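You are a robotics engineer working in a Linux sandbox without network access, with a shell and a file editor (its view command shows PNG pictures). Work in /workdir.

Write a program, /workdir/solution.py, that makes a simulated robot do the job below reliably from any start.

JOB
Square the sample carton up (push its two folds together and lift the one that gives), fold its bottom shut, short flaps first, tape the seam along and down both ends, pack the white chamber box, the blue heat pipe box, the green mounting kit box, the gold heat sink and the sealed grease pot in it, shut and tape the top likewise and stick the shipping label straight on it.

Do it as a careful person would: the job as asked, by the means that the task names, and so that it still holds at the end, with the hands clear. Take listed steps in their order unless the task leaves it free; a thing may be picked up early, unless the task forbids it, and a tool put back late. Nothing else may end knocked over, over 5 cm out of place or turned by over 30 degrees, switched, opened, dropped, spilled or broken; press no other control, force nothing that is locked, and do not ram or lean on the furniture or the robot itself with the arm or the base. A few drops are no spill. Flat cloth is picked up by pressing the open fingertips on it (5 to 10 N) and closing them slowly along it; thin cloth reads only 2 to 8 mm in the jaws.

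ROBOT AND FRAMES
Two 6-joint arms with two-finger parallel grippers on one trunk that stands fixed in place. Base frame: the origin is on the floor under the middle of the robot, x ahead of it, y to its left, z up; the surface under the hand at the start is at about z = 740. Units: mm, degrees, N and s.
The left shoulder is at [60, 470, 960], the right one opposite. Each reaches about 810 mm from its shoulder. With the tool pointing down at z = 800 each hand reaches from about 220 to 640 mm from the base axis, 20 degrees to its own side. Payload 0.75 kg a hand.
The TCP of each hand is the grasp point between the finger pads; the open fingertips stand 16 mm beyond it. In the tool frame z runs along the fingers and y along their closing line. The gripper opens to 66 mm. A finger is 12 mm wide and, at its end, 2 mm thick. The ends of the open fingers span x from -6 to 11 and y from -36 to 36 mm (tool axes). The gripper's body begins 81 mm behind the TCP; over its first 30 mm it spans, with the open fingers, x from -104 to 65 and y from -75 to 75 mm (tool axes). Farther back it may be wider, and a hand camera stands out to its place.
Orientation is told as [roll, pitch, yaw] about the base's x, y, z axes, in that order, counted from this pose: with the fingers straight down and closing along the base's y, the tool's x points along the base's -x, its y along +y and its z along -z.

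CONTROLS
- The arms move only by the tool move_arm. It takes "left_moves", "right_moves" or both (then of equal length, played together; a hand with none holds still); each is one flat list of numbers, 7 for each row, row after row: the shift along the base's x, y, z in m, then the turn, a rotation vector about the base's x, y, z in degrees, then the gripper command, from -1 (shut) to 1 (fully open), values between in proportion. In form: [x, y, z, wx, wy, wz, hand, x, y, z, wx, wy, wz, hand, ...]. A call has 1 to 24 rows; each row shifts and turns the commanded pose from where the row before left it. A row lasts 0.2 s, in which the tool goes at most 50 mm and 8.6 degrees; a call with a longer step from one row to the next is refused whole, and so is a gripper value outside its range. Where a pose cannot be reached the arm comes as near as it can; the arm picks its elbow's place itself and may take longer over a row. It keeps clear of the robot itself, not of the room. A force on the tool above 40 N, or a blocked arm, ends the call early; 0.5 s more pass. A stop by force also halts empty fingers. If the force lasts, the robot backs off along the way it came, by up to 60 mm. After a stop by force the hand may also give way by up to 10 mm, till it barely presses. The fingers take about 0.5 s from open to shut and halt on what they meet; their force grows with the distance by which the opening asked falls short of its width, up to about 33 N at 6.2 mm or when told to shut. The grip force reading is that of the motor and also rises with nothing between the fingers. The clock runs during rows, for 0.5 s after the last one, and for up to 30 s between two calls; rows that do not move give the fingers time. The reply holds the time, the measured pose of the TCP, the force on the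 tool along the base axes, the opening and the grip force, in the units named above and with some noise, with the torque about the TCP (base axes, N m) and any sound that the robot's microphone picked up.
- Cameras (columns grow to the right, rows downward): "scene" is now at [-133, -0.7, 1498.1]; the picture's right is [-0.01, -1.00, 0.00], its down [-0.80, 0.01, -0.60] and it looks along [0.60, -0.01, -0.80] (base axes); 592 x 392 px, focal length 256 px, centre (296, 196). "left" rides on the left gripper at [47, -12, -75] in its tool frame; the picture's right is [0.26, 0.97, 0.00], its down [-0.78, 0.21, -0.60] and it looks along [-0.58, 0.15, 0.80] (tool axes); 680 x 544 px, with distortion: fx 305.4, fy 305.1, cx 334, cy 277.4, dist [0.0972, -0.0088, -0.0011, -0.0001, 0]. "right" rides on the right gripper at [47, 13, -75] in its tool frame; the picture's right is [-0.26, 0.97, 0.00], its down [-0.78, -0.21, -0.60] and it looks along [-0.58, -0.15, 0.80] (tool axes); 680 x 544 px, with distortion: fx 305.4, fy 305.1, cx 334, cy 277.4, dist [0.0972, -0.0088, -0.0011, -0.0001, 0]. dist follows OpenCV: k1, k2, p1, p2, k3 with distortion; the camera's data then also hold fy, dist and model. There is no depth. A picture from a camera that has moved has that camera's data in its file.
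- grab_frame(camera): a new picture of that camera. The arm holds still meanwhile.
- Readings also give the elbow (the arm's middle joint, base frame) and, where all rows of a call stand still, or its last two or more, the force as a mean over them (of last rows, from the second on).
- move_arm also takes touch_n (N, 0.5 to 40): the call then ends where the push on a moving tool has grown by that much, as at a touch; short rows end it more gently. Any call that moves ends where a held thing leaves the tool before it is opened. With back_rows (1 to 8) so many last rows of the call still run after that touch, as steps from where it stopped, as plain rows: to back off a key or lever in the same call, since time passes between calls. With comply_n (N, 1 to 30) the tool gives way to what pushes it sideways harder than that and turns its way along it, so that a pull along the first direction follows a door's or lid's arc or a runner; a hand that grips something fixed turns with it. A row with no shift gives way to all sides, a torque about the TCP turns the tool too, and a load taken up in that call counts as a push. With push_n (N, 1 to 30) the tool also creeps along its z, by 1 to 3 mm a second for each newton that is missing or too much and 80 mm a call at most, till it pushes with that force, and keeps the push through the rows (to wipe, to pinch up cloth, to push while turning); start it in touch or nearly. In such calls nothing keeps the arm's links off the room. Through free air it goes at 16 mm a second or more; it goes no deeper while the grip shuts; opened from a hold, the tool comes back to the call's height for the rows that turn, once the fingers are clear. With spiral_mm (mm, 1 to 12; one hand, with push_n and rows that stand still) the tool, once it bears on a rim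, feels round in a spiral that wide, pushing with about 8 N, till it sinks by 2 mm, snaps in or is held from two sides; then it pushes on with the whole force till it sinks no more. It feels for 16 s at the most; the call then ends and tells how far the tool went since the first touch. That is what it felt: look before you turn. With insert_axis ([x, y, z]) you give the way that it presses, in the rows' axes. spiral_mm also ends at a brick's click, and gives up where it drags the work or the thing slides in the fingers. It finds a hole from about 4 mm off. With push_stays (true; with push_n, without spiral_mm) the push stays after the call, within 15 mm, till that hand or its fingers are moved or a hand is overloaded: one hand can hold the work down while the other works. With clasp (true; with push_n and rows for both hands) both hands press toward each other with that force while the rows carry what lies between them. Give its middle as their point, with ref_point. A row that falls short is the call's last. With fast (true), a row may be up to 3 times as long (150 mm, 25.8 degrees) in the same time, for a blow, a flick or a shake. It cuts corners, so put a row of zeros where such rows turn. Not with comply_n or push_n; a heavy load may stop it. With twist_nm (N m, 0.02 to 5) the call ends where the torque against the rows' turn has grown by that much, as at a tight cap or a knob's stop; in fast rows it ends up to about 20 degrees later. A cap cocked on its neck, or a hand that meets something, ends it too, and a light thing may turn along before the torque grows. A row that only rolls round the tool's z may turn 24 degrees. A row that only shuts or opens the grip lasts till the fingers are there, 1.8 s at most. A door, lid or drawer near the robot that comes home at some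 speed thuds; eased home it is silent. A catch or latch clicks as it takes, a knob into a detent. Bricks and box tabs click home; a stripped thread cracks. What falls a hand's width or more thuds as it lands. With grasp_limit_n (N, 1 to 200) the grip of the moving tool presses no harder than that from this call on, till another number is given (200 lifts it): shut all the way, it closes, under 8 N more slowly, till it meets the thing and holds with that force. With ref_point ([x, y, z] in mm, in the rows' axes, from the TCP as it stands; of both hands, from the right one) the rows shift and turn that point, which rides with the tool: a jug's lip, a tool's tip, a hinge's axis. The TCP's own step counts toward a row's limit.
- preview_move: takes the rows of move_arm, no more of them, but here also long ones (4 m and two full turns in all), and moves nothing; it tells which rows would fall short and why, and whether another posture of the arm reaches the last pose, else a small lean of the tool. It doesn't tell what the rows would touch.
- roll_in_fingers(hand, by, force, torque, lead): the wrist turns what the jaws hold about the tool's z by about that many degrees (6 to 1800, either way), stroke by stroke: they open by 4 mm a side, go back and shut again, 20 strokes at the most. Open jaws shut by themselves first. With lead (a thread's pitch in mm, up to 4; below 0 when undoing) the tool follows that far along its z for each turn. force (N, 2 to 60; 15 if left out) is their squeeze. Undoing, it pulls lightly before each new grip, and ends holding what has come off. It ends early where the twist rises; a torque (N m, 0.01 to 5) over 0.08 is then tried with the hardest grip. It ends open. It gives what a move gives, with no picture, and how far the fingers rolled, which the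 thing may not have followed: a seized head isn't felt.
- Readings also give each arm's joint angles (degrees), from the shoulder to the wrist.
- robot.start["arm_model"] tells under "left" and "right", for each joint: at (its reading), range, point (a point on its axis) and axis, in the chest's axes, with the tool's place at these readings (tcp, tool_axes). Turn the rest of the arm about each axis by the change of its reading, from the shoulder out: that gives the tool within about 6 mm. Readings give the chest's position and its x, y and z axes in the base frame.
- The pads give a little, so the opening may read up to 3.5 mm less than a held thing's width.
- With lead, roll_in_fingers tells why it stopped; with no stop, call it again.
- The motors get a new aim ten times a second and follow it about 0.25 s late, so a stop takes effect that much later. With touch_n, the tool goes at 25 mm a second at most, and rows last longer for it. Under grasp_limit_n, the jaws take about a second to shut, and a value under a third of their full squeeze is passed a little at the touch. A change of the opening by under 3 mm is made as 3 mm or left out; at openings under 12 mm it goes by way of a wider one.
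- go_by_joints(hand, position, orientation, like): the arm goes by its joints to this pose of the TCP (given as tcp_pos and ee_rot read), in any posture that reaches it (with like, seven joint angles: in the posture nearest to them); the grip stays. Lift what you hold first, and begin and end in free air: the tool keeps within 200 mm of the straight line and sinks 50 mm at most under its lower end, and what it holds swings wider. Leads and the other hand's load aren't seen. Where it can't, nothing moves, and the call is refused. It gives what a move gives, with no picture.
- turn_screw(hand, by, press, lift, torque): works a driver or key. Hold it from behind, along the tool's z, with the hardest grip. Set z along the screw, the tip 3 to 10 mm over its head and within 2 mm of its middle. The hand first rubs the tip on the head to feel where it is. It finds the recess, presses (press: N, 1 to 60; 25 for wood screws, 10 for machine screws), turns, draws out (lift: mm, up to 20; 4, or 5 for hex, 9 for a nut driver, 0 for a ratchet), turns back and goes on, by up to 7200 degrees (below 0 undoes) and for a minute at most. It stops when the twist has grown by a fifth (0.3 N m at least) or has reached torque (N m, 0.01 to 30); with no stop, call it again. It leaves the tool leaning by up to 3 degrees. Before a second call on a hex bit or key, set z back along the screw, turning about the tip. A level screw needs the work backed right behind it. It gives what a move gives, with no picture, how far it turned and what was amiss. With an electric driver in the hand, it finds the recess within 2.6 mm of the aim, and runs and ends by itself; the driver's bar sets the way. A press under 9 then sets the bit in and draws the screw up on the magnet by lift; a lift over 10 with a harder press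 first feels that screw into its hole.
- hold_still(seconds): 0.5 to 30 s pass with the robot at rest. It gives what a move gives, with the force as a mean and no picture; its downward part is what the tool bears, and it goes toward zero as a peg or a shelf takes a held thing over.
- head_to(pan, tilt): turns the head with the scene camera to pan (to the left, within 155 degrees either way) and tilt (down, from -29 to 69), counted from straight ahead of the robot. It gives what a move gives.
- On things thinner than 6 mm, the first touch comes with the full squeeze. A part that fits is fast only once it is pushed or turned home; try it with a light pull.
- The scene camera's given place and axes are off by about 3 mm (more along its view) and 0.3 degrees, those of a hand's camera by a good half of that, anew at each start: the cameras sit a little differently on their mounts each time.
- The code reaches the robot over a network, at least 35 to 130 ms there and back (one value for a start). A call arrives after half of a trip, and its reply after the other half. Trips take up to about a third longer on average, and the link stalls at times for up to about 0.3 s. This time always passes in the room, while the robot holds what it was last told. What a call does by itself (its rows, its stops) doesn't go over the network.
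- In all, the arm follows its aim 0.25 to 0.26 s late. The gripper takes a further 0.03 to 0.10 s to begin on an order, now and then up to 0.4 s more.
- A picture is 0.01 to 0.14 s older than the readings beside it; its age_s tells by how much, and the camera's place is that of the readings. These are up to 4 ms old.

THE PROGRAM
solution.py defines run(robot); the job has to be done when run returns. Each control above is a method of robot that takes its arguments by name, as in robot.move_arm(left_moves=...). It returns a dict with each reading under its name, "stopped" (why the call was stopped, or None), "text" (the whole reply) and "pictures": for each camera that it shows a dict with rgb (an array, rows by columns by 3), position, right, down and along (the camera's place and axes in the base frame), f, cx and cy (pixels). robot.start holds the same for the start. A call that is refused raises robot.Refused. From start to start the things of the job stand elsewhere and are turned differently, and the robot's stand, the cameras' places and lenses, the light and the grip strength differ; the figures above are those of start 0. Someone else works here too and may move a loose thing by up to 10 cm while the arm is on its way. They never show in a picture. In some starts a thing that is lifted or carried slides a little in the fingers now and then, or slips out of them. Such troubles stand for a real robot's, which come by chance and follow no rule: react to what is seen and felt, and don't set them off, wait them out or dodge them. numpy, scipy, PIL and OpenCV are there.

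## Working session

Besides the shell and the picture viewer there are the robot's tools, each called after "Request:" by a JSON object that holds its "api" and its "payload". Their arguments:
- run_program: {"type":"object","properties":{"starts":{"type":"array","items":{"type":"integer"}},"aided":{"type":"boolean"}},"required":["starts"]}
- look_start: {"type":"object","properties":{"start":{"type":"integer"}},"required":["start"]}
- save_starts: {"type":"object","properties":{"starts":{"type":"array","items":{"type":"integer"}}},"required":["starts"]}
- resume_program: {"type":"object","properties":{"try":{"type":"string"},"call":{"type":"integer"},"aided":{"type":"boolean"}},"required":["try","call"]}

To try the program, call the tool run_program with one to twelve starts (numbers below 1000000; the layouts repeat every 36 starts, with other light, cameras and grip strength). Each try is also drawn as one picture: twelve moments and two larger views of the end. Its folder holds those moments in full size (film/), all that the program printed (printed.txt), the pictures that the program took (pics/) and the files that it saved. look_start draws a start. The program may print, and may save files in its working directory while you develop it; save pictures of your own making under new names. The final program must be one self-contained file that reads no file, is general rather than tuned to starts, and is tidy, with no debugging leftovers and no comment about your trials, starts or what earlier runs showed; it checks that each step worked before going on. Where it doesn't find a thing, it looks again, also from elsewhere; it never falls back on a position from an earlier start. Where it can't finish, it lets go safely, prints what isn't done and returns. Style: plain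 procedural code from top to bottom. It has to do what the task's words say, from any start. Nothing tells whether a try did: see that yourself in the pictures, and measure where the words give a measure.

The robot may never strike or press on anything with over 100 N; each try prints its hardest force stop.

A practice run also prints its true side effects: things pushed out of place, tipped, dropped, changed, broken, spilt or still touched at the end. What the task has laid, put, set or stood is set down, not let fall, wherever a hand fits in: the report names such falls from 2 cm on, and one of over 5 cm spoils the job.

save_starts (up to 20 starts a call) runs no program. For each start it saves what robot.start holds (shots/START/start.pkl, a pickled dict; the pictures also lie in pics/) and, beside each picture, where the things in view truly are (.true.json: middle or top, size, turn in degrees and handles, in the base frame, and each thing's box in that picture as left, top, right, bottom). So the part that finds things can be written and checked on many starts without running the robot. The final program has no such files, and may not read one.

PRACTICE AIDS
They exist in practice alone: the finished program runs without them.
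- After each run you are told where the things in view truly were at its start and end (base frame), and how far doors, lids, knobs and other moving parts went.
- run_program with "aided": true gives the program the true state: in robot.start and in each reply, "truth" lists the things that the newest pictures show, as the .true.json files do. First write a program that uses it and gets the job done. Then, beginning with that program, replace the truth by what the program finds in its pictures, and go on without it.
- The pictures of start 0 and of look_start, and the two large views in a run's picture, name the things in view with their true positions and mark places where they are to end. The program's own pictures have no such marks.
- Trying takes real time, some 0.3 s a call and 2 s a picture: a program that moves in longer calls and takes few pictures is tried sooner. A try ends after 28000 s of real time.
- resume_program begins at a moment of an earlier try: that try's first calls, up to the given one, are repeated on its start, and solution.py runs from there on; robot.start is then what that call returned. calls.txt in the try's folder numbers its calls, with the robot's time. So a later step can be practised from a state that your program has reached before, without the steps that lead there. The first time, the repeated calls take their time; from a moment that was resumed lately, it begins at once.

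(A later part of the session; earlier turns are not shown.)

```bash
cd /workdir; cat fin/3_motion.py fin/4_looking.py
```

```text
PARKED = {h: A(SIDE[h] * 20, -25, 115, 0, 75, SIDE[h] * 20) for h in HANDS}
HAND_BALLS = A(*[(x, y, -96, 19) for x in (-11, 11) for y in (-62, -31, 0, 31, 62)], (-86, 0, -113, 27), (-60, 0, -112, 22), (-35, 0, -112, 20), (47, -10, -90, 21), (47, 10, -90, 21), (0, 0, -130, 37), (0, 0, -165, 37), (0, 0, -200, 37))
FINGER_BALLS = A((2.5, 2, 10, 6.5), (2.5, 4, -2, 8), (2.5, 6, -16, 10), (2.5, 8, -34, 13), (2.5, 12, -57, 18))
ROOM = {'table': [block((-400, -900, 600), (1400, 900, TABLE))], 'robot': [block((-420, -640, 700), (177, 640, 833)), block((-300, -60, 800), (-110, 60, 1600))]}
def mirrored(h): return A(SIDE[h], 1, 1, SIDE[h], 1, SIDE[h])
def read_joints(h): return np.delete(A(*S['reply'][h + '_joint angles']), 2) * mirrored(h)
def joints(h): return read_joints(h) + S['offset'][h]
def width(h): return float(S['reply'][h + '_width'])
def goal(h): return fk(h, S['goal'][h])
def lag(h):
    """How far the hand is from where it was sent."""
    read = A(*S['reply'][h + '_tcp_pos'])
    return read + fk(h, joints(h))[0] - fk(h, read_joints(h))[0] - goal(h)[0]
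def carry(h, middle=A(0, 0, 0), kg=0, balls=np.zeros((0, 4))):
    """Notes what a hand holds, in the tool's frame; with only h, that it is empty."""
    S['load'][h], S['held'][h] = (middle, kg), balls
def aim_for(h, q, way):
    """The pose to command so that the soft joints come to rest at q after turning the given way."""
    p, R, at, axes = chain(h, q); base, elbow, wrist = at[::2]; torque = np.zeros(6); load, kg = S['load'][h]
    masses = ((2, (base + elbow) / 2, 0.8), (3, elbow + 0.35 * (wrist - elbow), 0.32), (4, elbow + 0.85 * (wrist - elbow), 0.42), (6, p - R @ A(-10, 0, 125), 0.85), (6, p + R @ load, kg))
    for n, middle, mass in masses: torque[:n] += (np.cross((middle - at[:n]) / 1000, -9.81 * mass * UP) * axes[:n]).sum(1)
    sag = A(0, 0.177, 0.05, 0.17, 0.5, 0) * torque; friction = A(0.22, 0.68 + 0.074 * abs(torque[1]), 0.52, 0.3, 0.3, 0.22)
    p, R = fk(h, q - S['offset'][h] - sag + way * friction)
    return p + S['trim'][h], R
def take_stock(h):
    """After a stop the command lies about where the arm is."""
    S['goal'][h], S['way'][h], S['trim'][h] = joints(h), np.zeros(6), np.zeros(3)
    S['aim'][h] = aim_for(h, S['goal'][h], 0); S['unsure'].add(h)
def jump(h, q):
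    """Goes by the joints, also into the wrist's other posture, and so knows the command exactly."""
    S['trim'][h] = np.zeros(3); way = np.sign(q - S['goal'][h]); p, R = aim_for(h, q, way)
    like = np.insert((q - S['offset'][h]) * mirrored(h), 2, 0)
    S['reply'] = S['robot'].go_by_joints(hand=h, position=p.tolist(), orientation=rpy_of(R).tolist(), like=like.tolist())
    S['goal'][h], S['way'][h], S['aim'][h] = q, way, (p, R); S['unsure'].discard(h)
    if S['reply']['stopped']: take_stock(h); raise Trouble(S['reply']['stopped'])
def send(paths, pace):
    """Plays paths of (joint angles, jaw opening), at most pace mm a row. Tells at which entry it was stopped, or None."""
    rows = {h: [] for h in paths}; entry = []
    for i in range(max(len(path) for path in paths.values())):
        steps = {}
        for h, path in paths.items():
            q, jaw = path[min(i, len(path) - 1)]; change = q - S['goal'][h]
            S['way'][h] = np.where(np.abs(change) > 0.03, np.sign(change), S['way'][h]); S['goal'][h] = q
            if jaw is not None: S['jaw'][h] = jaw
            old, new = S['aim'][h], aim_for(h, q, S['way'][h]); S['aim'][h] = new
            steps[h] = new[0] - old[0], turn_of(new[1] @ old[1].T)
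        parts = int(max(max(np.linalg.norm(shift) / pace, np.linalg.norm(turn) / min(8.55, pace / 2.5)) for shift, turn in steps.values())) + 1
        for h, (shift, turn) in steps.items(): rows[h] += [[*shift / parts / 1000, *turn / parts, np.clip(S['jaw'][h] / 33 - 1, -1, 1)]] * parts
        entry += [i] * parts
    for first in range(0, len(entry), 24):
        S['reply'] = S['robot'].move_arm(**{h + '_moves': [float(v) for row in rows[h][first:first + 24] for v in row] for h in rows})
        if S['reply']['stopped'] or 'out of reach' in S['reply']['text']:
            for h in HANDS if 'other arm' in S['reply']['text'] else paths: take_stock(h)
            row = re.search(r'row (\d+)', S['reply']['stopped'] or '')
            return entry[min(first + (int(row[1]) - 1 if row else 23), len(entry) - 1)]
    return None
def play(paths, pace=49.5):
    """Plays the paths; after a stop, which the joints' friction alone can cause, it goes on once more, slowly."""
    stop = send(paths, pace)
    if stop is not None and 'left the tool' not in S['reply']['text']:
        stop = send({h: path[min(stop, len(path) - 1):] for h, path in paths.items()}, min(pace, 9))
    need(stop is None, S['reply']['stopped'] or 'a pose was out of reach')
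def solve(h, pose):
    q = ik(h, pose, np.sign(S['goal'][h][4]))
    need(q is not None, f'the {h} hand cannot reach {np.round(pose[0])}')
    return q
def track(pace=49.5, **ways):
    """Leads the hands through their poses. A pose is (place, axes, jaw opening or None)."""
    paths = {h: [(solve(h, pose), pose[2]) for pose in poses] for h, poses in ways.items()}
    for h, path in paths.items():
        need(np.abs(np.diff([S['goal'][h]] + [q for q, _ in path], axis=0)).max() < 50, f'the {h} wrist would have to turn over')
    play(paths, pace)
def line(a, b, n): return [(a[0] + (b[0] - a[0]) * t, turn_by(turn_of(b[1] @ a[1].T) * t) @ a[1], b[2]) for t in np.arange(1, n + 1) / n]
def rows_for(a, b, step): return int(max(np.linalg.norm(b[0] - a[0]) / step, np.linalg.norm(turn_of(b[1] @ a[1].T)) / min(8, step / 3))) + 1
def dense(poses, step=30): return poses[:1] + [pose for a, b in zip(poses, poses[1:]) for pose in line(a, b, rows_for(a, b, step))]
def go(step=40, wait=0, **goals):
    """Leads the hands straight to their poses."""
    n = max(rows_for(goal(h), pose, step) for h, pose in goals.items())
    track(**{h: line(goal(h), pose, n) + [pose] * wait for h, pose in goals.items()})
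def jaws(wait=4, **openings): play({h: [(S['goal'][h], opening)] * wait for h, opening in openings.items()})
def rest(seconds): S['reply'] = S['robot'].hold_still(seconds=seconds)
def settle(*hands):
    """In free air: trims the command by most of what the hand has missed its goal by."""
    for h in hands: S['trim'][h] = np.clip(S['trim'][h] - 0.8 * lag(h), -8, 8)
def shifted(pose, by, jaw=None): return pose[0] + by, pose[1], pose[2] if jaw is None and len(pose) > 2 else jaw
def backed(pose, by, jaw=None): return shifted(pose, -by * pose[1][:, 2], jaw)
def at_tip(tip, R, jaw, x=2.5, y=0):
    """The pose that puts the point (x, y) of the fingertips' end at tip."""
    return tip - R @ A(x, y, 16), R, jaw
def leaning(out, tilt):
    """The axes of a hand that points down and leans towards out, its wide side uppermost."""
    return frame(-out * sin(tilt) - UP * cos(tilt), x=out - 0.1 * UP)
def pressing(h, tip):
    """The pose that puts the shut fingers' end on tip, leaning the more towards the shoulder the farther off it is."""
    inward = (shoulder(h) - tip) * A(1, 1, 0)
    return at_tip(tip, leaning(unit(inward), np.interp(np.linalg.norm(inward), (250, 450, 600, 760), (-10, 5, 22, 50))), 0, 8)
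def turns(axis, degrees):
    M = np.zeros((len(degrees), 3, 3)); i, j = (axis + 1) % 3, (axis + 2) % 3
    M[:, axis, axis] = 1; M[:, i, i] = M[:, j, j] = cos(degrees); M[:, j, i] = sin(degrees); M[:, i, j] = -sin(degrees)
    return M
def balls(h, Q, jaw=None, fingers=True):
    """Balls that cover the arm and what it holds, for each row of joint angles: their middles and radii."""
    Q = np.atleast_2d(Q); finger = FINGER_BALLS + A(0, (S['jaw'][h] if jaw is None else jaw) / 2, 0, 0)
    R2 = turns(2, Q[:, 0]) @ turns(1, Q[:, 1]); R3 = R2 @ turns(1, Q[:, 2]); R6 = R3 @ turns(2, Q[:, 3]) @ turns(1, Q[:, 4]) @ turns(2, Q[:, 5])
    elbow = shoulder(h) + R2 @ A(59.55, 0, 300); wrist = elbow + 300 * R3[:, :, 2]
    own = np.vstack([HAND_BALLS] + [finger, finger * A(1, -1, 1, 1), S['held'][h]] * fingers)
    hand = wrist[:, None] + (own[:, :3] + 199.7 * UP) @ R6.transpose(0, 2, 1)
    arm = [elbow + (wrist - elbow) * t for t in np.linspace(0, 0.86, 7)] + [shoulder(h) + (elbow - shoulder(h)) * t for t in (0.4, 0.6, 0.8)]
    return np.concatenate([hand, np.stack(arm, 1)], 1), np.append(own[:, 3], [34] * 10)
def arms_gap(one, two): return (np.linalg.norm(one[0][:, :, None] - two[0][:, None], axis=-1) - one[1][:, None] - two[1]).min((1, 2))
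def obstacles(*but): return [box for name, boxes in {**ROOM, **S['things']}.items() if name not in but for box in boxes]
def clearance(h, Q, boxes, jaw=None, fingers=True):
    middles, radii = balls(h, Q, jaw, fingers)
    return (box_gap(middles, boxes) - radii).min(1)
def route(h, end, beside, jaw):
    """Corners of a short way by the joints that keeps clear of all things and of the other arm at the angles beside."""
    start = S['goal'][h]; boxes = obstacles(); rival = balls(other(h), beside); dice = np.random.default_rng(1); weight = A(1, 1.2, 0.8, 0.4, 0.5, 0.3)
    def gaps(Q): return np.minimum(clearance(h, Q, boxes, jaw), arms_gap(balls(h, Q, jaw), rival) - 10)
    tight = np.minimum(gaps([start, end]) - 2, 25)
    def free(a, b):
        Q = np.linspace(a, b, int(np.abs(b - a) @ weight / 2.5) + 3)
        wanted = np.minimum(*(np.minimum(25, gap + 0.8 * np.abs(Q - q) @ weight) for gap, q in zip(tight, (start, end))))
        return np.all(gaps(Q) >= wanted)
    if free(start, end): return [start, end]
    trees = [[[start]], [[end]]]
    for n in range(900):
        mine, theirs = trees[n % 2], trees[1 - n % 2]; root = mine[dice.integers(len(mine)) if n > 60 else 0]
        stray = A(SIDE[h] * -8, -22, 0, 0, 0, 0) + dice.normal(size=6) * A(16, 14, 20, 18, 18, 18)
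        via = root[-1] + (theirs[0][0] - root[-1]) * dice.uniform(0, 0.7) * (n % 6 < 4) + min(1, 0.25 + n / 80) * stray * (1 if n % 6 < 4 else 0.3)
        via = np.clip(via, (-120, -70, 30, -170, -100, -170), (120, 65, 150, 170, 118, 170)); via[4] = np.sign(root[-1][4]) * max(22, abs(via[4]))
        if not free(root[-1], via): continue
        mine.append(root + [via])
        for mate in sorted(theirs, key=lambda way: np.abs(way[-1] - via) @ weight + 30 * len(way))[:3]:
            if free(via, mate[-1]): return (mine[-1] + mate[::-1])[::-1 if n % 2 else 1]
    raise Trouble(f'the {h} hand finds no free way')
def route_path(h, end, jaw, beside):
    """The route as a path whose entries are about one row apart."""
    stops = route(h, end, beside, max(S['jaw'][h], jaw or 0)); path = []; S['trim'][h] = np.zeros(3)
    for a, b in zip(stops, stops[1:]):
        poses = [fk(h, q) for q in np.linspace(a, b, 7)]
        rows = max(max(np.linalg.norm(u[0] - v[0]) / 45, np.linalg.norm(turn_of(u[1] @ v[1].T)) / 7.8) for u, v in zip(poses, poses[1:]))
        path += [(q, jaw) for q in np.linspace(a, b, int(max(6 * rows, np.abs(b - a).max() / 12)) + 2)[1:]]
    return path + path[-1:]
def travel(pace=49.5, **goals):
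    """Brings the hands through free air to their goals, given as (joint angles, jaw opening)."""
    if len(goals) == 2 and all(q[4] * S['goal'][h][4] > 0 for h, (q, _) in goals.items()):
        paths = {h: route_path(h, *goals[h], PARKED[other(h)]) for h in HANDS}; rows = range(max(len(path) for path in paths.values()))
        gap = arms_gap(*(balls(h, [path[min(i, len(path) - 1)][0] for i in rows]) for h, path in paths.items()))
        if gap.min() >= min(30, gap[0] - 2, gap[-1] - 2): return play(paths, pace)
    for h in sorted(goals, key=lambda h: -arms_gap(balls(h, goals[h][0]), balls(other(h), S['goal'][other(h)]))[0]):
        path = route_path(h, *goals[h], S['goal'][other(h)]); bend = A(*[q[4] for q, _ in path]) * np.sign(S['goal'][h][4])
        if bend[-1] < 0:
            first, last = np.argmax(bend < 10), np.argmax(bend < max(-12, bend[-1] + 0.01))
            if first: play({h: path[:first]}, pace)
            jump(h, path[last][0]); path = path[last:]
        play({h: path}, pace)
def park(*hands):
    away = [h for h in hands if np.abs(S['goal'][h] - PARKED[h]).max() > 4]
    if away: travel(**{h: (PARKED[h], None if len(S['held'][h]) else 66) for h in away})
    for h in sorted(S['unsure'].intersection(hands)): jump(h, PARKED[h])
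def plan(h, poses):
    """Joint angles for all poses, in one posture of the wrist, and how many degrees of room they leave."""
    best = (None, -9)
    for bend in (1, -1):
        Q = [ik(h, pose, bend) for pose in poses]
        if any(q is None for q in Q) or np.abs(np.diff(Q, axis=0)).max(initial=0) > 90: continue
        Q = np.array(Q); room = min((Q - LIMITS[:, 0]).min(), (LIMITS[:, 1] - Q).min(), np.abs(Q[:, 4]).min() - 8, Q[:, 2].min() - 25)
        if best[1] < min(room, 3): best = Q, room
    return best
def reach(**ways):
    """Brings each hand to the first of its poses, in a posture of the wrist that suits all of them."""
    plans = {h: plan(h, poses)[0] for h, poses in ways.items()}
    for h, Q in plans.items(): need(Q is not None, f'the {h} hand cannot follow its way from {np.round(ways[h][0][0])}')
    travel(**{h: (Q[0], ways[h][0][2]) for h, Q in plans.items()}); settle(*ways)
LOOKOUTS = (('left', (400, 340, 1070), (420, 330)), ('left', (470, 130, 1060), (560, 100)), ('right', (480, -330, 1070), (540, -370)), ('right', (470, -110, 1060), (580, -80)), ('left', (300, 330, 1000), (310, 230)), ('left', (500, 400, 1000), (520, 420)))
def corrected(cam, offset, fix):
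    """The camera at its true place, given the joints' offsets and the error of its mount."""
    p, R = cam['told']
    if cam['name'] in HANDS:
        tool, axes = fk(cam['name'], cam['q'] + offset); p, R = tool + axes @ cam['mount'][0], axes @ cam['mount'][1]
    return dict(cam, p=p + R @ fix[:3], R=R @ turn_by(fix[3:]))
def look(name):
    """A new picture, with the boxes of what hides the table in it."""
    cam = camera_of(S['robot'].grab_frame(camera=name)['pictures'][name])
    cam.update(name=name, told=(cam['p'], cam['R']), blind=grown(ROOM['robot'][:1] + S['things']['leaflet'], 6))
    for h in HANDS:
        if h == name:
            cam['q'] = read_joints(h); p, R = fk(h, cam['q']); cam['mount'] = R.T @ (cam['p'] - p), R.T @ cam['R']
            finger = [(A(2.5, width(h) / 2 + y, z), A(x, y + 1, half)) for x, y, z, half in ((8, 4, 6, 11), (10, 8, -18, 13), (14, 13, -46, 15), (18, 18, -72, 11))]
            cam['blind'] += placed([(middle * A(1, side, 1), np.eye(3), half) for middle, half in finger for side in (-1, 1)], *fk(h, joints(h)))
        else:
            middles, radii = balls(h, joints(h)); cam['blind'] += [(middle, np.eye(3), np.full(3, 0.9 * radius)) for middle, radius in zip(middles[0], radii)]
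    return corrected(cam, S['offset'].get(name), S['fix'][name])
def view_joints(h, eye, target, roll=0):
    """Joint angles that put the hand's camera near eye, with the target in the clear part of its picture, or None."""
    for _ in range(14):
        z = unit(target - eye); q = ik(h, (eye + 75 * z, frame(z, x=A(-1, 0, 0))), margin=0)
        if q is not None:
            q[5] = roll; R = fk(h, q)[1] @ Ry(20); q = ik(h, (eye - R @ A(47, 0, -75), R), margin=4)
        if q is not None and q[2] > 40 and q[4] > 15 and clearance(h, q, obstacles(), 66)[0] > 25: return q
        eye = eye + 15 * unit(shoulder(h) - eye) * A(1, 1, 0)
    return None
def view(h, eye, target, roll=0):
    """A list with the hand's picture of the target, or an empty one if it cannot get there."""
    q = view_joints(h, A(*eye), A(*target), roll)
    if q is None: return []
    park(other(h)); travel(**{h: (q, 66)}); jaws(wait=1, **{h: 66})
    return [look(h)]
def overview():
    """The scene camera's picture with both hands out of its way."""
    park(*HANDS)
    return look('scene')
def calibrate(scene, flat):
    """Finds the joints' offsets and the errors of the cameras' mounts from many pictures of the flat carton."""
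    middle = A(flat[0], flat[1], TABLE); cams = [scene]
    for h in HANDS:
        for x, y, z, roll in ((-20, -130, 340, 10), (-130, -110, 300, 70), (-20, -300, 260, 120), (110, -200, 290, -10), (-40, -220, 340, -80)):
            cams += view(h, np.clip(middle + A(x, y * SIDE[h], z), (270, -900, 0), (560, 900, 2000)), middle, roll * SIDE[h])
    def parts(x): return {'left': x[3:9], 'right': x[9:15]}, {'left': x[15:21], 'right': x[21:27], 'scene': x[27:33]}
    def world(x):
        offset, fix = parts(x)
        return [corrected(cam, offset.get(cam['name']), fix[cam['name']] + slack) for cam, slack in zip(cams, x[33:].reshape(-1, 6))], shape(lying(*x[:3]))
    spread = A(10, 10, 2, *[0.5, 0.5, 0.5, 1.5, 1.5, 1.5] * 2, *[0.6, 0.6, 1, 0.08, 0.08, 0.08] * 2, 3, 3, 5, 0.3, 0.3, 0.3, *[1, 1, 1, 0.12, 0.12, 0.12] * len(cams))
    x, share = fit_outline(world, np.append(flat, 0 * spread[3:]), spread, [45, 30, 20, 10, 5, 3, 3, 2, 2], gap=10)
    need(share > 0.5, 'the cameras do not agree on the flat carton')
    offset, S['fix'] = parts(x)
    for h in HANDS: S['goal'][h] = S['goal'][h] + offset[h] - S['offset'][h]
    S['offset'] = offset; note_carton(lying(*x[:3]))
def note(name, place):
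    S['places'][name] = A(*place); S['things'][name] = [solid(name, *place)]
def forget(name):
    S['places'].pop(name, None); S['things'].pop(name, None)
def note_carton(carton, long=(0, 0), short=(0, 0)):
    S['carton'] = carton; S['things']['carton'] = shape(carton, long, short)
def screens(name):
    """What else stands on the table, made high enough that nothing is sought on top of it."""
    low = [(middle, R, half + A(3, 3, 14)) for thing in S['places'] if thing != name for middle, R, half in S['things'][thing]]
    return low + grown(S['things']['carton'], 3) + [(S['carton'][0], Rz(yaw_of(S['carton'][1])), A(200, 134, 32))] * int(S['carton'][2] < 10)
def seek(names, cams, least=0):
    """Finds things anywhere on the table, with more and more pictures; the first few lookouts are always used."""
    missing = list(names)
    for name in names: forget(name)
    for n, (h, eye, target) in enumerate(LOOKOUTS):
        cams = cams + view(h, eye, (*target, TABLE))
        for name in list(missing) if n + 1 >= least else ():
            place, score = locate(cams, name, screens(name))
            if score > (1.0 if name in ('white', 'pot') else 0.6): note(name, place); missing.remove(name)
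        if not missing: return
    raise Trouble('not found: ' + ', '.join(missing))
def close_look(h, name):
    """Measures a thing anew with the hand that hovers over it; if it is not there any more it is forgotten."""
    place, score = locate([look(h)], name, screens(name), S['places'][name], 36)
    if score < 0.25: forget(name); raise Trouble(f'the {name} is not where it was')
    note(name, place)
def see_carton(posture, long=0, short=0, near=None):
    """Looks where the carton is now and how far its long flaps are folded, which it tells."""
    near = A(*S['carton'][0][:2], yaw_of(S['carton'][1])) if near is None else near
    angles = (2, 20, 40, 60, 90, 110) if posture is lying else (90,)
    for pan in (0, 8, -8, 0):
        if pan != S['pan']: S['reply'] = S['robot'].head_to(pan=pan, tilt=52); S['pan'] = pan
        x, share = find_carton(overview(), posture, near, angles, long, short)
        if share > 0.55: break
    need(share > 0.55, 'the carton does not look as it should')
    note_carton(posture(*x[:3], max(x[3], 2)), x[4:], (short, short))
    return x[4:]
def survey():
    """Sets the cameras right and finds everything on the table."""
    scene = overview(); S['things']['leaflet'] = find_leaflet(scene); flat = find_flat(scene)
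    for pan in (12, -12):
        if flat is None: S['reply'] = S['robot'].head_to(pan=pan, tilt=58); S['pan'] = pan; scene = look('scene'); flat = find_flat(scene)
    need(flat is not None, 'the flat carton was not found')
    note_carton(lying(*flat)); calibrate(scene, flat); before = S['carton'][0]; see_carton(lying)
    need(np.linalg.norm(S['carton'][0] - before) < 6, 'the carton was moved while the cameras were set')
    scene = look('scene'); S['things']['leaflet'] = find_leaflet(scene); S['near edge'], S['left edge'] = find_table(scene)
    seek(('gun', 'label', 'blue', 'green', 'white', 'gold', 'pot'), [scene], least=4)
    x = max(345, S['near edge'] + 105)
    y = np.clip(S['places']['gun'][1] + 370, -120, 40); S['flat at'] = A(x + 5, y, -90); S['fold at'] = A(x + 5, max(y, 0), -90)
    S['tape at'] = A(x, -50, -25); S['pack at'] = A(x - 5, 10, -25)
```

```bash
cd /workdir; cat fin/5_carton.py fin/6_goods.py
```

```text
def between(keys, step=30):
    """States of the carton, in small steps through the given ones."""
    states = keys[:1]
    for a, b in zip(keys, keys[1:]):
        turn = turn_of(b[1] @ a[1].T); n = int(max(np.linalg.norm(b[0] - a[0]) / step, (np.linalg.norm(turn) + abs(b[2] - a[2])) / 6.5)) + 1
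        states += [(a[0] + (b[0] - a[0]) * t, turn_by(turn * t) @ a[1], a[2] + (b[2] - a[2]) * t) for t in np.arange(1, n + 1) / n]
    return states
def carton_near(place, by, turn):
    p, R, _ = S['carton']
    return np.linalg.norm(p[:2] - place[:2]) < by and abs(wrap(yaw_of(R) - place[2])) < turn
def rim_of(carton):
    """Points round the flat carton's edge."""
    spots = [(x, 0, z) for x in range(-205, 206, 41) for z in (-137, 137)] + [(x, 0, z) for x in (-205, 205) for z in (-90, -45, 0, 45, 90)]
    return carton[0] + A(*spots) @ carton[1].T
def drag_way():
    """States of the flat carton on the way to where it is opened that keeps it clearest of the gun and the feeder."""
    start = A(*S['carton'][0][:2], yaw_of(S['carton'][1])); end = S['flat at']; fixed = S['things']['gun'] + S['things']['label'] + S['things']['leaflet']
    ways = [between([lying(*start), lying(*start + (end - start) * A(shift, shift, turn)), lying(*end)], 20) for shift, turn in ((0.5, 0.5), (0.9, 0.3), (0.3, 0.9))]
    return max(ways, key=lambda way: min(25, box_gap(np.array([rim_of(state) for state in way[1:]]), fixed).min()))
def place_flat():
    """Drags the flat carton under two fingertips to where both hands can open it."""
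    see_carton(lying)
    if carton_near(S['flat at'], 14, 4): return
    way = drag_way()
    def hand(h, state, z): return pressing(h, (state[0] + state[1] @ A(135 * SIDE[h], 0, 0)) * A(1, 1, 0) + (TABLE + 10 + z) * UP)
    ways = {h: [hand(h, way[0], z) for z in (55, 12, 0)] + [hand(h, state, -12) for state in way + way[-1:]] + [hand(h, way[-1], z) for z in (0, 15, 60)] for h in HANDS}
    reach(**ways); track(20, **{h: poses[1:] for h, poses in ways.items()})
    see_carton(lying, near=S['flat at'])
    need(carton_near(S['flat at'], 25, 7), 'the flat carton did not come along')
def square_up():
    """The left hand backs one fold while the right pushes the other, lifts it, and bends the walls past square."""
    see_carton(lying); p, R, start = S['carton']
    if start > 75: return
    e = R[:, 0]; a = np.cross(UP, e); c = p * A(1, 1, 0) + TABLE * UP - 20 * a + 85 * (1 - cos(start)) * e; gap = 40; floor = np.zeros(3)
    def backing(out, z, tilt=18): return at_tip(c - (205 + out) * e + z * UP, leaning(-e, tilt), 50, -3)
    def fork(tip, tilt=25):
        axes = frame(-e * sin(tilt) - UP * cos(tilt), x=-a)
        return at_tip(tip + floor, axes, gap, y=np.sign(axes[:, 1] @ e) * gap / 2)
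    def beside(out, z): return fork(c + (205 + out) * e + z * UP)
    def arc(t, up=0):
        tilt = np.interp(t, (20, 60, 100, 160), (25, 40, 40, 10)); wall = max(t, 90 - tilt); fold = c + (35 + WIDE * cos(t)) * e + (4 + WIDE * sin(t)) * UP
        seat = CARD * (e * sin(t) - UP * cos(t)) - (e * cos(wall) + UP * sin(wall)) * (gap * sin(tilt) - CARD * (1 + cos(t))) / sin(wall)
        squeeze = np.interp(t, (9, 25, 50, 70), (22, 13, 2, 0)) * unit(c - 205 * e - fold)
        return fork(fold + seat * np.interp(t, (10, 35), (0, 1)) + squeeze + (up - np.interp(t, (66, 84, 95, 120), (0, 3, 3, 0))) * UP, tilt)
    def backed_at(t): return backing(np.interp(t, (30, 50, 88), (-5, -3, 1)), np.interp(t, (30, 88), (4, 13)), np.interp(t, (24, 88), (18, 44)))
    if start < 8:
        reach(right=[beside(14, 70), arc(88), arc(138)], left=[backing(12, 70)]); go(step=20, right=beside(14, 15), left=backing(12, 18)); settle(*HANDS)
        go(step=7, wait=1, right=beside(14, -5), left=backing(12, 2)); floor[2] = lag('right')[2] - 5
        go(step=9, wait=1, right=beside(12, 9)); S['trim']['right'][2] -= lag('right')[2]
        go(step=6, right=beside(-19, 9), left=backing(-5, 3)); track(right=[arc(t) for t in (3.5, 5, 7, 9, 12)]); track(right=[arc(t) for t in (15, 19, 24)])
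    else:
        ways = {'right': [shifted(arc(start), v) for v in (45 * e + 45 * UP, 35 * e + 10 * UP, 0)], 'left': [shifted(backed_at(start), v) for v in (60 * UP - 25 * e, 8 * UP - 20 * e, 0)]}
        reach(**ways); track(15, **ways)
    angles = [t for t in (30, 36, 42, 48, 54, 60, 66, 72, 78, 84, 88) if t > start]
    track(right=[arc(t) for t in angles], left=[backed_at(t) for t in angles])
    track(left=[shifted(goal('left'), up * UP - out * e) for out, up in ((8, 3), (18, 14), (35, 40), (60, 80), (85, 120), (110, 160), (140, 190))])
    track(right=[arc(t) for t in [*np.linspace(88, 138, 10)[1:]] + [138] * 15])
    track(right=[arc(t, 2) for t in np.linspace(138, 104, 7)[1:]] + [arc(t, up) for t, up in ((98, 9), (93, 15), (88, 27), (85, 48), (85, 83))])
    middle = c - 85 * e + 20 * a; note_carton(lying(middle[0], middle[1], yaw_of(R), 90)); see_carton(lying)
    need(75 < S['carton'][2] < 108, 'the carton did not stay open')
def clasp(ways, lifted):
    """Both hands close on the carton (first three poses), carry it, and draw off (last three)."""
    reach(**ways); go(wait=1, **{h: way[1] for h, way in ways.items()}); settle(*HANDS)
    go(step=7, wait=1, **{h: way[2] for h, way in ways.items()}); S['aloft'] = True
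    track(**{h: way[3:-3] + way[-4:-3] for h, way in ways.items()}); S['aloft'] = False; note_carton(lifted)
    track(**{h: dense(way[-3:]) for h, way in ways.items()})
def stand_up():
    """Clasps the tube by its short walls and stands it bottom upward."""
    if S['carton'][1][2, 2] < 0.5:
        see_carton(lying); p, R, _ = S['carton']; end = standing(*S['fold at'])
        halfway = A(*(p + end[0])[:2] / 2, TABLE + 182), Rz((yaw_of(R) + S['fold at'][2]) / 2) @ Rx(45), 90
        way = between([(p, R, 90), (p + 40 * UP, R, 90), halfway] + [standing(*S['fold at'], up=up) for up in (20, 10, 4, -2)])
        def hand(h, carton, off, up=0):
            normal, w = A(SIDE[h], 0, 0), A(0, -0.9, 0.436); axes = carton[1] @ frame(w * sin(6) - normal * cos(6), x=w + 0.5 * normal)
            return at_tip(carton[0] + carton[1] @ (normal * (LONG / 2 + CARD + off) + A(0, 35, 0)) + up * UP, axes, 66, -3)
        clasp({h: [hand(h, way[0], 40, 70), hand(h, way[0], 22)] + [hand(h, state, -15) for state in way] + [hand(h, way[-1], *off) for off in ((6, 0), (25, 0), (45, 70))] for h in HANDS}, end)
    see_carton(standing)
def hinge_of(carton, wall):
    """The middle of the hinge of a wall's upper flap, and its axes: along the hinge, inward, and out of the tube."""
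    p, R, angle = carton; middle, axes, half = carton_boards(angle)[3 * wall]
    return p + R @ (middle + half[2] * UP), R @ axes
def on_flap(wall, fold, radius, off=0):
    """A point off the outer face of a wall's upper flap when that is folded in so far."""
    hinge, axes = hinge_of(S['carton'], wall); inward, out = axes[:, 1], axes[:, 2]
    return hinge + radius * (out * cos(fold) + inward * sin(fold)) + (CARD / 2 + off) * (out * sin(fold) - inward * cos(fold))
def long_wall(h): return 1 - int(SIDE[h])
def short_wall(h): return 2 - int(SIDE[h])
def fold_short():
    """Bends both short flaps far down, so that they spring back to level."""
    def hand(h, fold, off=0):
        tip = on_flap(short_wall(h), fold, np.interp(fold, (0, 90, 120, 160), (58, 47, 47, 55)), off)
        return at_tip(tip, leaning(SIDE[h] * S['carton'][1][:, 0], np.interp(fold, (0, 80, 125, 160), (52, 40, 36, 8))), 0, np.interp(fold, (35, 60), (-3, 8)))
    ways = {h: [shifted(hand(h, 0, 25), 50 * UP), hand(h, 0, 25), hand(h, 0, 8)] + [hand(h, fold) for fold in np.linspace(8, 153, 15)] for h in HANDS}
    reach(**ways); track(**{h: dense(way) for h, way in ways.items()}); rest(4)
    missed = max(np.linalg.norm(lag(h)) for h in HANDS)
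    track(**{h: [hand(h, fold) for fold in np.linspace(153, 75, 7)[1:]] + [backed(hand(h, 75), by) for by in (30, 70)] for h in HANDS})
    see_carton(standing, 0, 88)
    need(missed < 20, 'the short flaps did not go down')
def steer():
    """Takes the standing carton by its long flaps and turns it so that its seam suits the hand that tapes."""
    see_carton(standing, 0, 88); p, R, angle = S['carton']
    if carton_near(S['tape at'], 15, 5): return
    way = between([S['carton'], (p + 10 * UP, R, angle), standing(*S['tape at'], up=10), standing(*S['tape at'], up=-1)]); ways = {}
    def pinch(h, carton):
        hinge, axes = hinge_of(carton, long_wall(h))
        return hinge + axes @ A(25, 0, FLAP - 11), frame(-axes @ A(sin(42), 0, cos(42)), x=axes[:, 0]), None
    for h in HANDS:
        held = [pinch(h, state) for state in way]
        ways[h] = [shifted(backed(held[0], 15), 42 * UP, 56)] + held + [shifted(held[-1], 48 * UP, 56)]
    reach(**ways); go(step=15, wait=1, **{h: poses[1] for h, poses in ways.items()}); jaws(left=0, right=0)
    track(**{h: poses[2:-1] + poses[-2:-1] for h, poses in ways.items()}); note_carton(way[-1], (0, 0), (88, 88))
    jaws(left=56, right=56); go(step=20, **{h: poses[-1] for h, poses in ways.items()})
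    see_carton(standing, 0, 88)
    need(carton_near(S['tape at'], 25, 8), 'the carton did not turn with the hands')
def long_hand(h, fold, off=0, along=0):
    """The hand that pushes its long flap inward."""
    _, R, _ = S['carton']; tip = on_flap(long_wall(h), fold, np.interp(fold, (0, 90), (58, 50)), off) + along * R[:, 0]
    return at_tip(tip, leaning(-SIDE[h] * R[:, 1], np.interp(fold, (0, 90), (48, 42)) - 8 * SIDE[h]), 0, np.interp(fold, (35, 60), (-3, 8)))
def release_long(posture, along):
    """Holds the long flaps down till their creases have set, lets them rise, and checks that they stay over the short ones."""
    rest(4)
    track(**{h: [long_hand(h, fold, 0, along[h]) for fold in (80, 65, 50, 40)] + [backed(long_hand(h, 40, 0, along[h]), by) for by in (25, 50)] for h in HANDS})
    note_carton(S['carton'], (52, 52), (88, 88))
    need(see_carton(posture, 52, 88).min() > 35, 'the long flaps did not fold')
def fold_long():
    ways = {h: [shifted(long_hand(h, 0, 25), 50 * UP), long_hand(h, 0, 25), long_hand(h, 0, 8)] + [long_hand(h, fold) for fold in np.linspace(8, 97, 10)] for h in HANDS}
    reach(**ways); track(**{h: dense(way) for h, way in ways.items()})
    release_long(standing, {'left': 0, 'right': 0})
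def turn_over():
    """Clasps the long walls, turns the carton end over end and stands it on its taped bottom."""
    if S['carton'][0][2] > TABLE + FLAP:
        see_carton(standing, 90, 90); p, R, _ = S['carton']; end = upright(*S['pack at']); low = end[0][2]
        def hand(h, share, z, off=-10):
            normal, w = A(0, -SIDE[h], 0), Ry(210) @ UP; lean = np.interp(share, (0, 1), (-12, 20))
            C = Rz(yaw_of(R) + wrap(S['pack at'][2] - yaw_of(R)) * share) @ Ry(-180 * share); middle = A(*(p + (end[0] - p) * share)[:2], z)
            return at_tip(middle + C @ (normal * (WIDE / 2 + CARD / 2 + off) - 18 * UP), C @ frame(-normal * cos(lean) - w * sin(lean), x=-w), 66, np.interp(share, (0.2, 0.55), (-3, 8)))
        rising = [(0, p[2] + z) for z in (0, 25, 50)] + [(share, TABLE + 200) for share in np.linspace(0.02, 0.9, 21)]
        sinking = [(0.94, low + 125), (0.97, low + 95)] + [(1, low + z) for z in (65, 40, 20, 10, 4, -2)] + [(1, low, 6), (1, low + 5, 25), (1, low + 130, 45)]
        clasp({h: [shifted(hand(h, 0, p[2], 40), 90 * UP), hand(h, 0, p[2], 22)] + [hand(h, *state) for state in rising + sinking] for h in HANDS}, end)
    see_carton(upright)
def fold_out():
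    """Bends the long top flaps outward, which makes room for the hands."""
    def hand(h, fold, radius, off=0): return at_tip(on_flap(long_wall(h), fold, radius, -CARD - off), leaning(-SIDE[h] * S['carton'][1][:, 1], 30), 0, 8)
    bent = [(fold, np.interp(fold, (-85, 0), (52, 62)), np.interp(fold, (-35, 0), (0, 14))) for fold in np.linspace(0, -86, 10)]
    ways = {h: [shifted(hand(h, 0, 64, 30), 55 * UP), hand(h, 0, 64, 30)] + [hand(h, *state) for state in bent] for h in HANDS}
    reach(**ways); track(25, **{h: dense(way) for h, way in ways.items()}); rest(4)
    track(**{h: [hand(h, fold, 55) for fold in (-70, -55, -40)] + [shifted(hand(h, -30, 60), z * UP) for z in (15, 50)] for h in HANDS})
    note_carton(S['carton'], (-46, -46))
    need(see_carton(upright, -46).max() < -25, 'the long flaps did not stay out')
def shut_top():
    """Folds the short flaps, holds both with the left hand's open fingers, and folds the long ones over them."""
    see_carton(upright, -44); p, R, _ = S['carton']; e, a = R[:, 0], R[:, 1]; along = {'left': -25, 'right': 65}
    def short(h, fold, off=0):
        lean = UP - SIDE[h] * 0.42 * a + SIDE[h] * e * np.interp(fold, (0, 70), (0.3, 0.3 if h == 'right' else 0))
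        tip = on_flap(short_wall(h), fold, np.interp(fold, (0, 90), (60, 52 if h == 'right' else 62)), off + np.interp(fold, (0, 70), (3, 0)))
        return at_tip(tip - SIDE[h] * 38 * a, frame(-lean, x=-SIDE[h] * a), 0)
    def wedge(x, z, jaw=66): return at_tip(p + R @ A(x, 38, HALF[1] + z), short('left', 90)[1], jaw)
    ways = {h: [shifted(short(h, 0, 22), 55 * UP), short(h, 0, 22)] + [short(h, fold) for fold in np.linspace(0, 105 + 5 * SIDE[h], 12)] for h in HANDS}
    reach(**ways); track(25, **{h: dense(way) for h, way in ways.items()})
    track(12, left=[wedge(-42, -9, 30)] + [wedge(x, z) for x, z in ((-24, -9), (-10, -12), (0, -15), (0, -22), (0, -22))])
    track(25, right=[shifted(short('right', 90), R @ A(*by)) for by in ((0, 0, 0), (15, -15, 30), (20, -60, 85))])
    for h in ('right', 'left'):
        way = [backed(long_hand(h, -62, 10, along[h]), 70), long_hand(h, -62, 10, along[h])] + [long_hand(h, fold, 0, along[h]) for fold in np.linspace(-52, 94, 14)]
        track(30, **{h: dense([shifted(goal(h), 0, 0), shifted(way[0], 35 * UP), way[0]])}); settle(h); track(30, **{h: dense(way)})
        if h == 'right': track(20, left=[wedge(0, 10), wedge(0, 50, 0), shifted(wedge(0, 90, 0), 40 * a)])
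    release_long(upright, along)
SLOTS = {'white': (-38, -25, 0, 90), 'gold': (38, -38, 0, 90), 'green': (38, 39, 0, 90), 'pot': (-38, 53, 0, 90), 'blue': (0, -12, 30, 0)}
FLOOR = TABLE + 2 * CARD
def turned(box, by): return box[0], box[1] @ Rz(by), box[2]
def hold_on(box, lean, jaw):
    """The hand that grips a box across its width and leans along its length."""
    middle, R, half = box
    return at_tip(middle + (half[2] - 17 + 0.1 * abs(lean)) * UP - 6 * sin(lean) * R[:, 0], R @ Ry(lean) @ DOWN, jaw)
def pick_way(box, lean, jaw=66):
    grip = hold_on(box, lean, jaw)
    return [shifted(backed(grip, 25), 55 * UP), shifted(backed(grip, 8), 18 * UP), grip]
def put_way(box, lean, carton=None):
    """The poses that set a held box down there, on the table or in the carton."""
    grip = hold_on(box, lean, 0); above = [60 * UP]
    if carton:
        e = carton[1][:, 0]; inward = -0.5 * e * (e @ (box[0] - carton[0])); over = FLOOR + 2 * HALF[0] + FLAP + 15 - box[0][2] + box[2][2]
        above = [inward + over * UP, inward + 52 * UP, 40 * UP]
    return [shifted(grip, by) for by in above + [15 * UP, 0]]
def ease_of(h, poses, boxes):
    """How freely the hand follows the poses, or None if it cannot."""
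    Q = [ik(h, pose, margin=4) for pose in poses]
    if any(q is None for q in Q): return None
    Q = np.array(Q); room = min(Q[:, 2].min() - 24, Q[:, 4].min() - 12)
    if room < 0 or np.abs(np.diff(Q, axis=0)).max() > 50: return None
    return min(room, 15) + 2 * min(clearance(h, Q, boxes, 66, False).min(), 12)
def finger_spots(box): return box[0] + np.outer((-1, 1), box[1][:, 1]) * min(36, box[2][1] + 14)
def neighbours(name): return [box for thing in SIZES if thing != name and thing in S['places'] for box in S['things'][thing]] + ROOM['robot']
def best_move(name, box, targets, boxes, carton=None, hands=HANDS):
    """The freest way to bring a thing to one of the targets (cost, box): score, hand, grip's turn, lean, target."""
    skews = (0,) if carton or name == 'white' else (0, -10, 10)
    grips = [(turn, 0) for turn in range(0, 360, 20)] if name == 'pot' else [(turn + skew, abs(skew)) for turn in (0, 180) for skew in skews]
    grips = [(turn, cost + 3 * max(0, 12 - box_gap(finger_spots(turned(box, turn)), neighbours(name)).min())) for turn, cost in grips]
    least = min(cost for _, cost in grips); best = (-99,)
    for h in hands:
        for lean in range(-55, 56, 5):
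            picks = [(ease_of(h, pick_way(turned(box, turn), lean), boxes), turn, cost) for turn, cost in grips]
            here, turn = max([(ease - cost + least, turn) for ease, turn, cost in picks if ease is not None], default=(-99, 0))
            for cost, target in targets if here > -60 else ():
                for end in (target, turned(target, 180)):
                    there = ease_of(h, put_way(end, lean, carton), boxes)
                    if there is None: continue
                    score = min(here, there) + 0.2 * (here + there) - 0.15 * abs(lean) - cost
                    if score > best[0]: best = score, h, turn, lean, end
    return best
def move_into(name, box, carton, hands=HANDS):
    """The best move that packs a thing from there."""
    x, y, z, turn = SLOTS[name]; half = SIZES[name] / 2
    slot = carton[0] * A(1, 1, 0) + carton[1] @ A(x, y, FLOOR + z + half[2]), carton[1] @ Rz(turn), half
    return best_move(name, box, [(0, slot)], obstacles('carton', *SIZES) + shape(carton, (-72, -72), (-12, -12)), carton, hands)
def footprint(box):
    middle, R, half = box
    return middle + A(*[(x, y, 0) for x in np.linspace(-1, 1, 7) for y in (-1, 0, 1)]) * half @ R.T
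def free_spots(name, region, keep_out):
    """Boxes for a thing within the region that lie well on the table, outside keep_out, with room for fingers all round."""
    others = neighbours(name); fingers = np.vstack([finger_spots(box) for box in others]); spots = []
    for x, y, _ in level_grid(0, region, 25).reshape(-1, 3):
        for yaw in range(0, 180, 180 if name == 'pot' else 30):
            spot = solid(name, x, y, yaw); foot = footprint(spot)
            if foot[:, 0].min() < S['near edge'] + 15 or foot[:, 1].max() > S['left edge'] - 15 or box_gap(foot, keep_out).min() < 8: continue
            room = min(box_gap(foot, others).min() - 8, box_gap(finger_spots(spot), others).min() - 4, box_gap(fingers, [spot]).min() - 4)
            if room > 8: spots.append((spot, room))
    return spots
def pick_ease(h, box, boxes, leans=range(-55, 56, 5)): return max(ease_of(h, pick_way(turned(box, turn), lean), boxes) or 0 for turn in (0, 180) for lean in leans)
def draw_nearer(name):
    """Slides a thing that no hand can grip towards the nearer shoulder, under a fingertip."""
    middle, _, half = box = S['things'][name][0]; h = min(HANDS, key=lambda h: np.linalg.norm(middle - shoulder(h)))
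    inward = unit((shoulder(h) - middle) * A(1, 1, 0)); others = obstacles('table', name)
    def way(shift): return [pressing(h, middle + share * shift + (half[2] + z) * UP) for share, z in ((0, 60), (0, 12), (0, -12), (1, -12), (1, 12), (1, 60))]
    shifts = [far * Rz(turn) @ inward for far in (40, 60, 80, 100) for turn in range(-70, 71, 10)]
    shifts = [by for by in shifts if box_gap(footprint(box) + np.outer((0.3, 0.65, 1), by)[:, None], others).min() > 15 and (ease_of(h, way(by), others) or 0) > 18]
    need(shifts, f'no hand can move the {name} thing')
    poses = way(max(shifts, key=lambda by: by @ inward))
    park(other(h)); reach(**{h: poses}); track(15, **{h: dense(poses)}); forget(name)
def move_aside(name, keep_out):
    """The best move to where a thing can wait and be packed from; failing that, to where the left hand can take it over."""
    box = S['things'][name][0]; boxes = obstacles(*SIZES); solids = grown(obstacles('table', *SIZES), 14); move = (-99,)
    for h, region, corner in (('left', (260, 660, 170, 620), A(340, 470, TABLE)), ('right', (290, 640, -380, -100), A(500, -220, TABLE))):
        if move[0] > 15 or best_move(name, box, [(0, box)], boxes, hands=[h])[0] < -20: continue
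        spots = [(0.01 * np.linalg.norm(spot[0] - box[0]) + 0.04 * np.linalg.norm(spot[0] - corner) - 0.15 * min(room, 25), spot) for spot, room in free_spots(name, region, solids + keep_out)]
        spots.sort(key=lambda pair: pair[0]); waiting = []
        for cost, spot in spots[:60:3] + spots[60::9]:
            if len(waiting) < 10 and move_into(name, spot, upright(*S['pack at']), [h])[0] > 12: waiting.append((cost - spots[0][0], spot))
        move = max(move, best_move(name, box, waiting, boxes, hands=[h]), key=lambda move: move[0])
    if move[0] < 0:
        spots = [spot for spot, _ in free_spots(name, (290, 560, -300, 260), solids) if np.linalg.norm(spot[0] - box[0]) > 40 and pick_ease('left', spot, boxes, (-25, 0, 25)) > 28]
        spots = sorted(spots, key=lambda spot: np.linalg.norm(spot[0] - shoulder('right')))[:40:2]
        move = max(move, best_move(name, box, [(8, spot) for spot in spots], boxes), key=lambda move: move[0])
    return move
def set_aside(name, keep_out):
    move = move_aside(name, keep_out)
    if move[0] < -10: return draw_nearer(name)
    move_good(name, *move[1:]); note(name, (*move[4][0][:2], yaw_of(move[4][1])))
def set_down(h, way, jaw):
    """Lowers the held thing along the way, lets go and comes back up. Tells by how much it stayed too high."""
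    track(30, **{h: dense(way[:-1]) + way[-2:-1]}); settle(h); track(10, **{h: [shifted(way[-1], -3 * UP)] * 2})
    high = lag(h)[2] - 3; carry(h); S['way back'] = None; jaws(**{h: jaw}); track(30, **{h: dense([shifted(pose, 0, jaw) for pose in way[::-1]])})
    return high
def move_good(name, h, turn, lean, target, carton=None):
    """Picks a thing up, after a last look from just above it, and sets it down at the target."""
    size = SIZES[name]; planned = turned(S['things'][name][0], turn); skew = 0 if name == 'pot' else wrap(turn, 180); jaw = min(66, size[1] + 22 + abs(skew))
    park(other(h)); travel(**{h: (ik(h, pick_way(planned, lean)[0]), 66)}); close_look(h, name)
    box = S['things'][name][0]; change = 0 if name == 'pot' else wrap(yaw_of(box[1]) + turn - yaw_of(planned[1]), 180)
    need(np.linalg.norm(box[0] - planned[0]) < 25 and abs(change) < 20, f'the {name} thing has been moved')
    box = box[0], planned[1] @ Rz(change), box[2]; _, close, grip = pick_way(box, lean, jaw)
    settle(h); track(25, **{h: [close] * 2}); settle(h); track(12, **{h: [grip] * 2}); jaws(**{h: 0}); forget(name)
    need(abs(width(h) - size[1] + 0.5) < 4, f'the grip missed the {name} thing')
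    middle, along = grip[1].T @ (box[0] - grip[0]), grip[1].T @ box[1][:, 0]; ends = np.linspace(-1, 1, int(size[0] / size[1]) + 2) * (size[0] - 0.6 * size[1]) / 2
    carry(h, middle, 0.1, A(*[(*middle + x * along, size[1] / 2) for x in ends])); S['way back'] = h, put_way(box, lean)
    way = put_way(target, lean, carton); track(25, **{h: [shifted(grip, z * UP, 0) for z in (30, 65)]}); travel(**{h: (ik(h, way[0]), 0)})
    need(width(h) > size[1] - 6, f'the {name} thing slipped out')
    return set_down(h, way, min(66, size[1] + 12))
def know(names):
    lost = [name for name in names if name not in S['places']]
    if lost: seek(lost, [overview()])
def work_space():
    """Boxes round all that the carton and the hands sweep over the table before the packing."""
    x, y, _ = S['flat at']
    return [block((100, -330, 0), (x + 170, 195, 999)), block((x - 160, y, 0), (x + 160, y + 235, 999)), block((x - 75, y, 0), (x + 30, y + 345, 999))]
def clear_table():
    """Sets aside every good that is in the carton's way, and those that will be awkward to reach once it stands."""
    for _ in range(12):
        know(SIZES); keep_out = work_space() + [(p, Rz(yaw_of(R)), A(212, 144, 99)) for p, R, _ in drag_way()[1:]]
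        names = [name for name in SIZES if box_gap(footprint(S['things'][name][0]), keep_out).min() < 0]
        names = names or [name for name in SIZES if move_into(name, S['things'][name][0], upright(*S['pack at']))[0] < 0 and move_aside(name, keep_out)[0] > 0]
        if not names: return
        set_aside(max(names, key=lambda name: S['places'][name][1]), keep_out)
    raise Trouble('the table could not be cleared')
def pack():
    """Lays four goods side by side in the carton and the long blue box across them."""
    for name in SLOTS:
        for _ in range(4):
            if name in S['packed']: break
            know([thing for thing in SLOTS if thing not in S['packed']]); move = move_into(name, S['things'][name][0], S['carton'])
            if move[0] < -5: set_aside(name, []); continue
            move_good(name, *move[1:], S['carton']); S['packed'].append(name)
        need(name in S['packed'], f'the {name} thing could not be brought to the carton')
```

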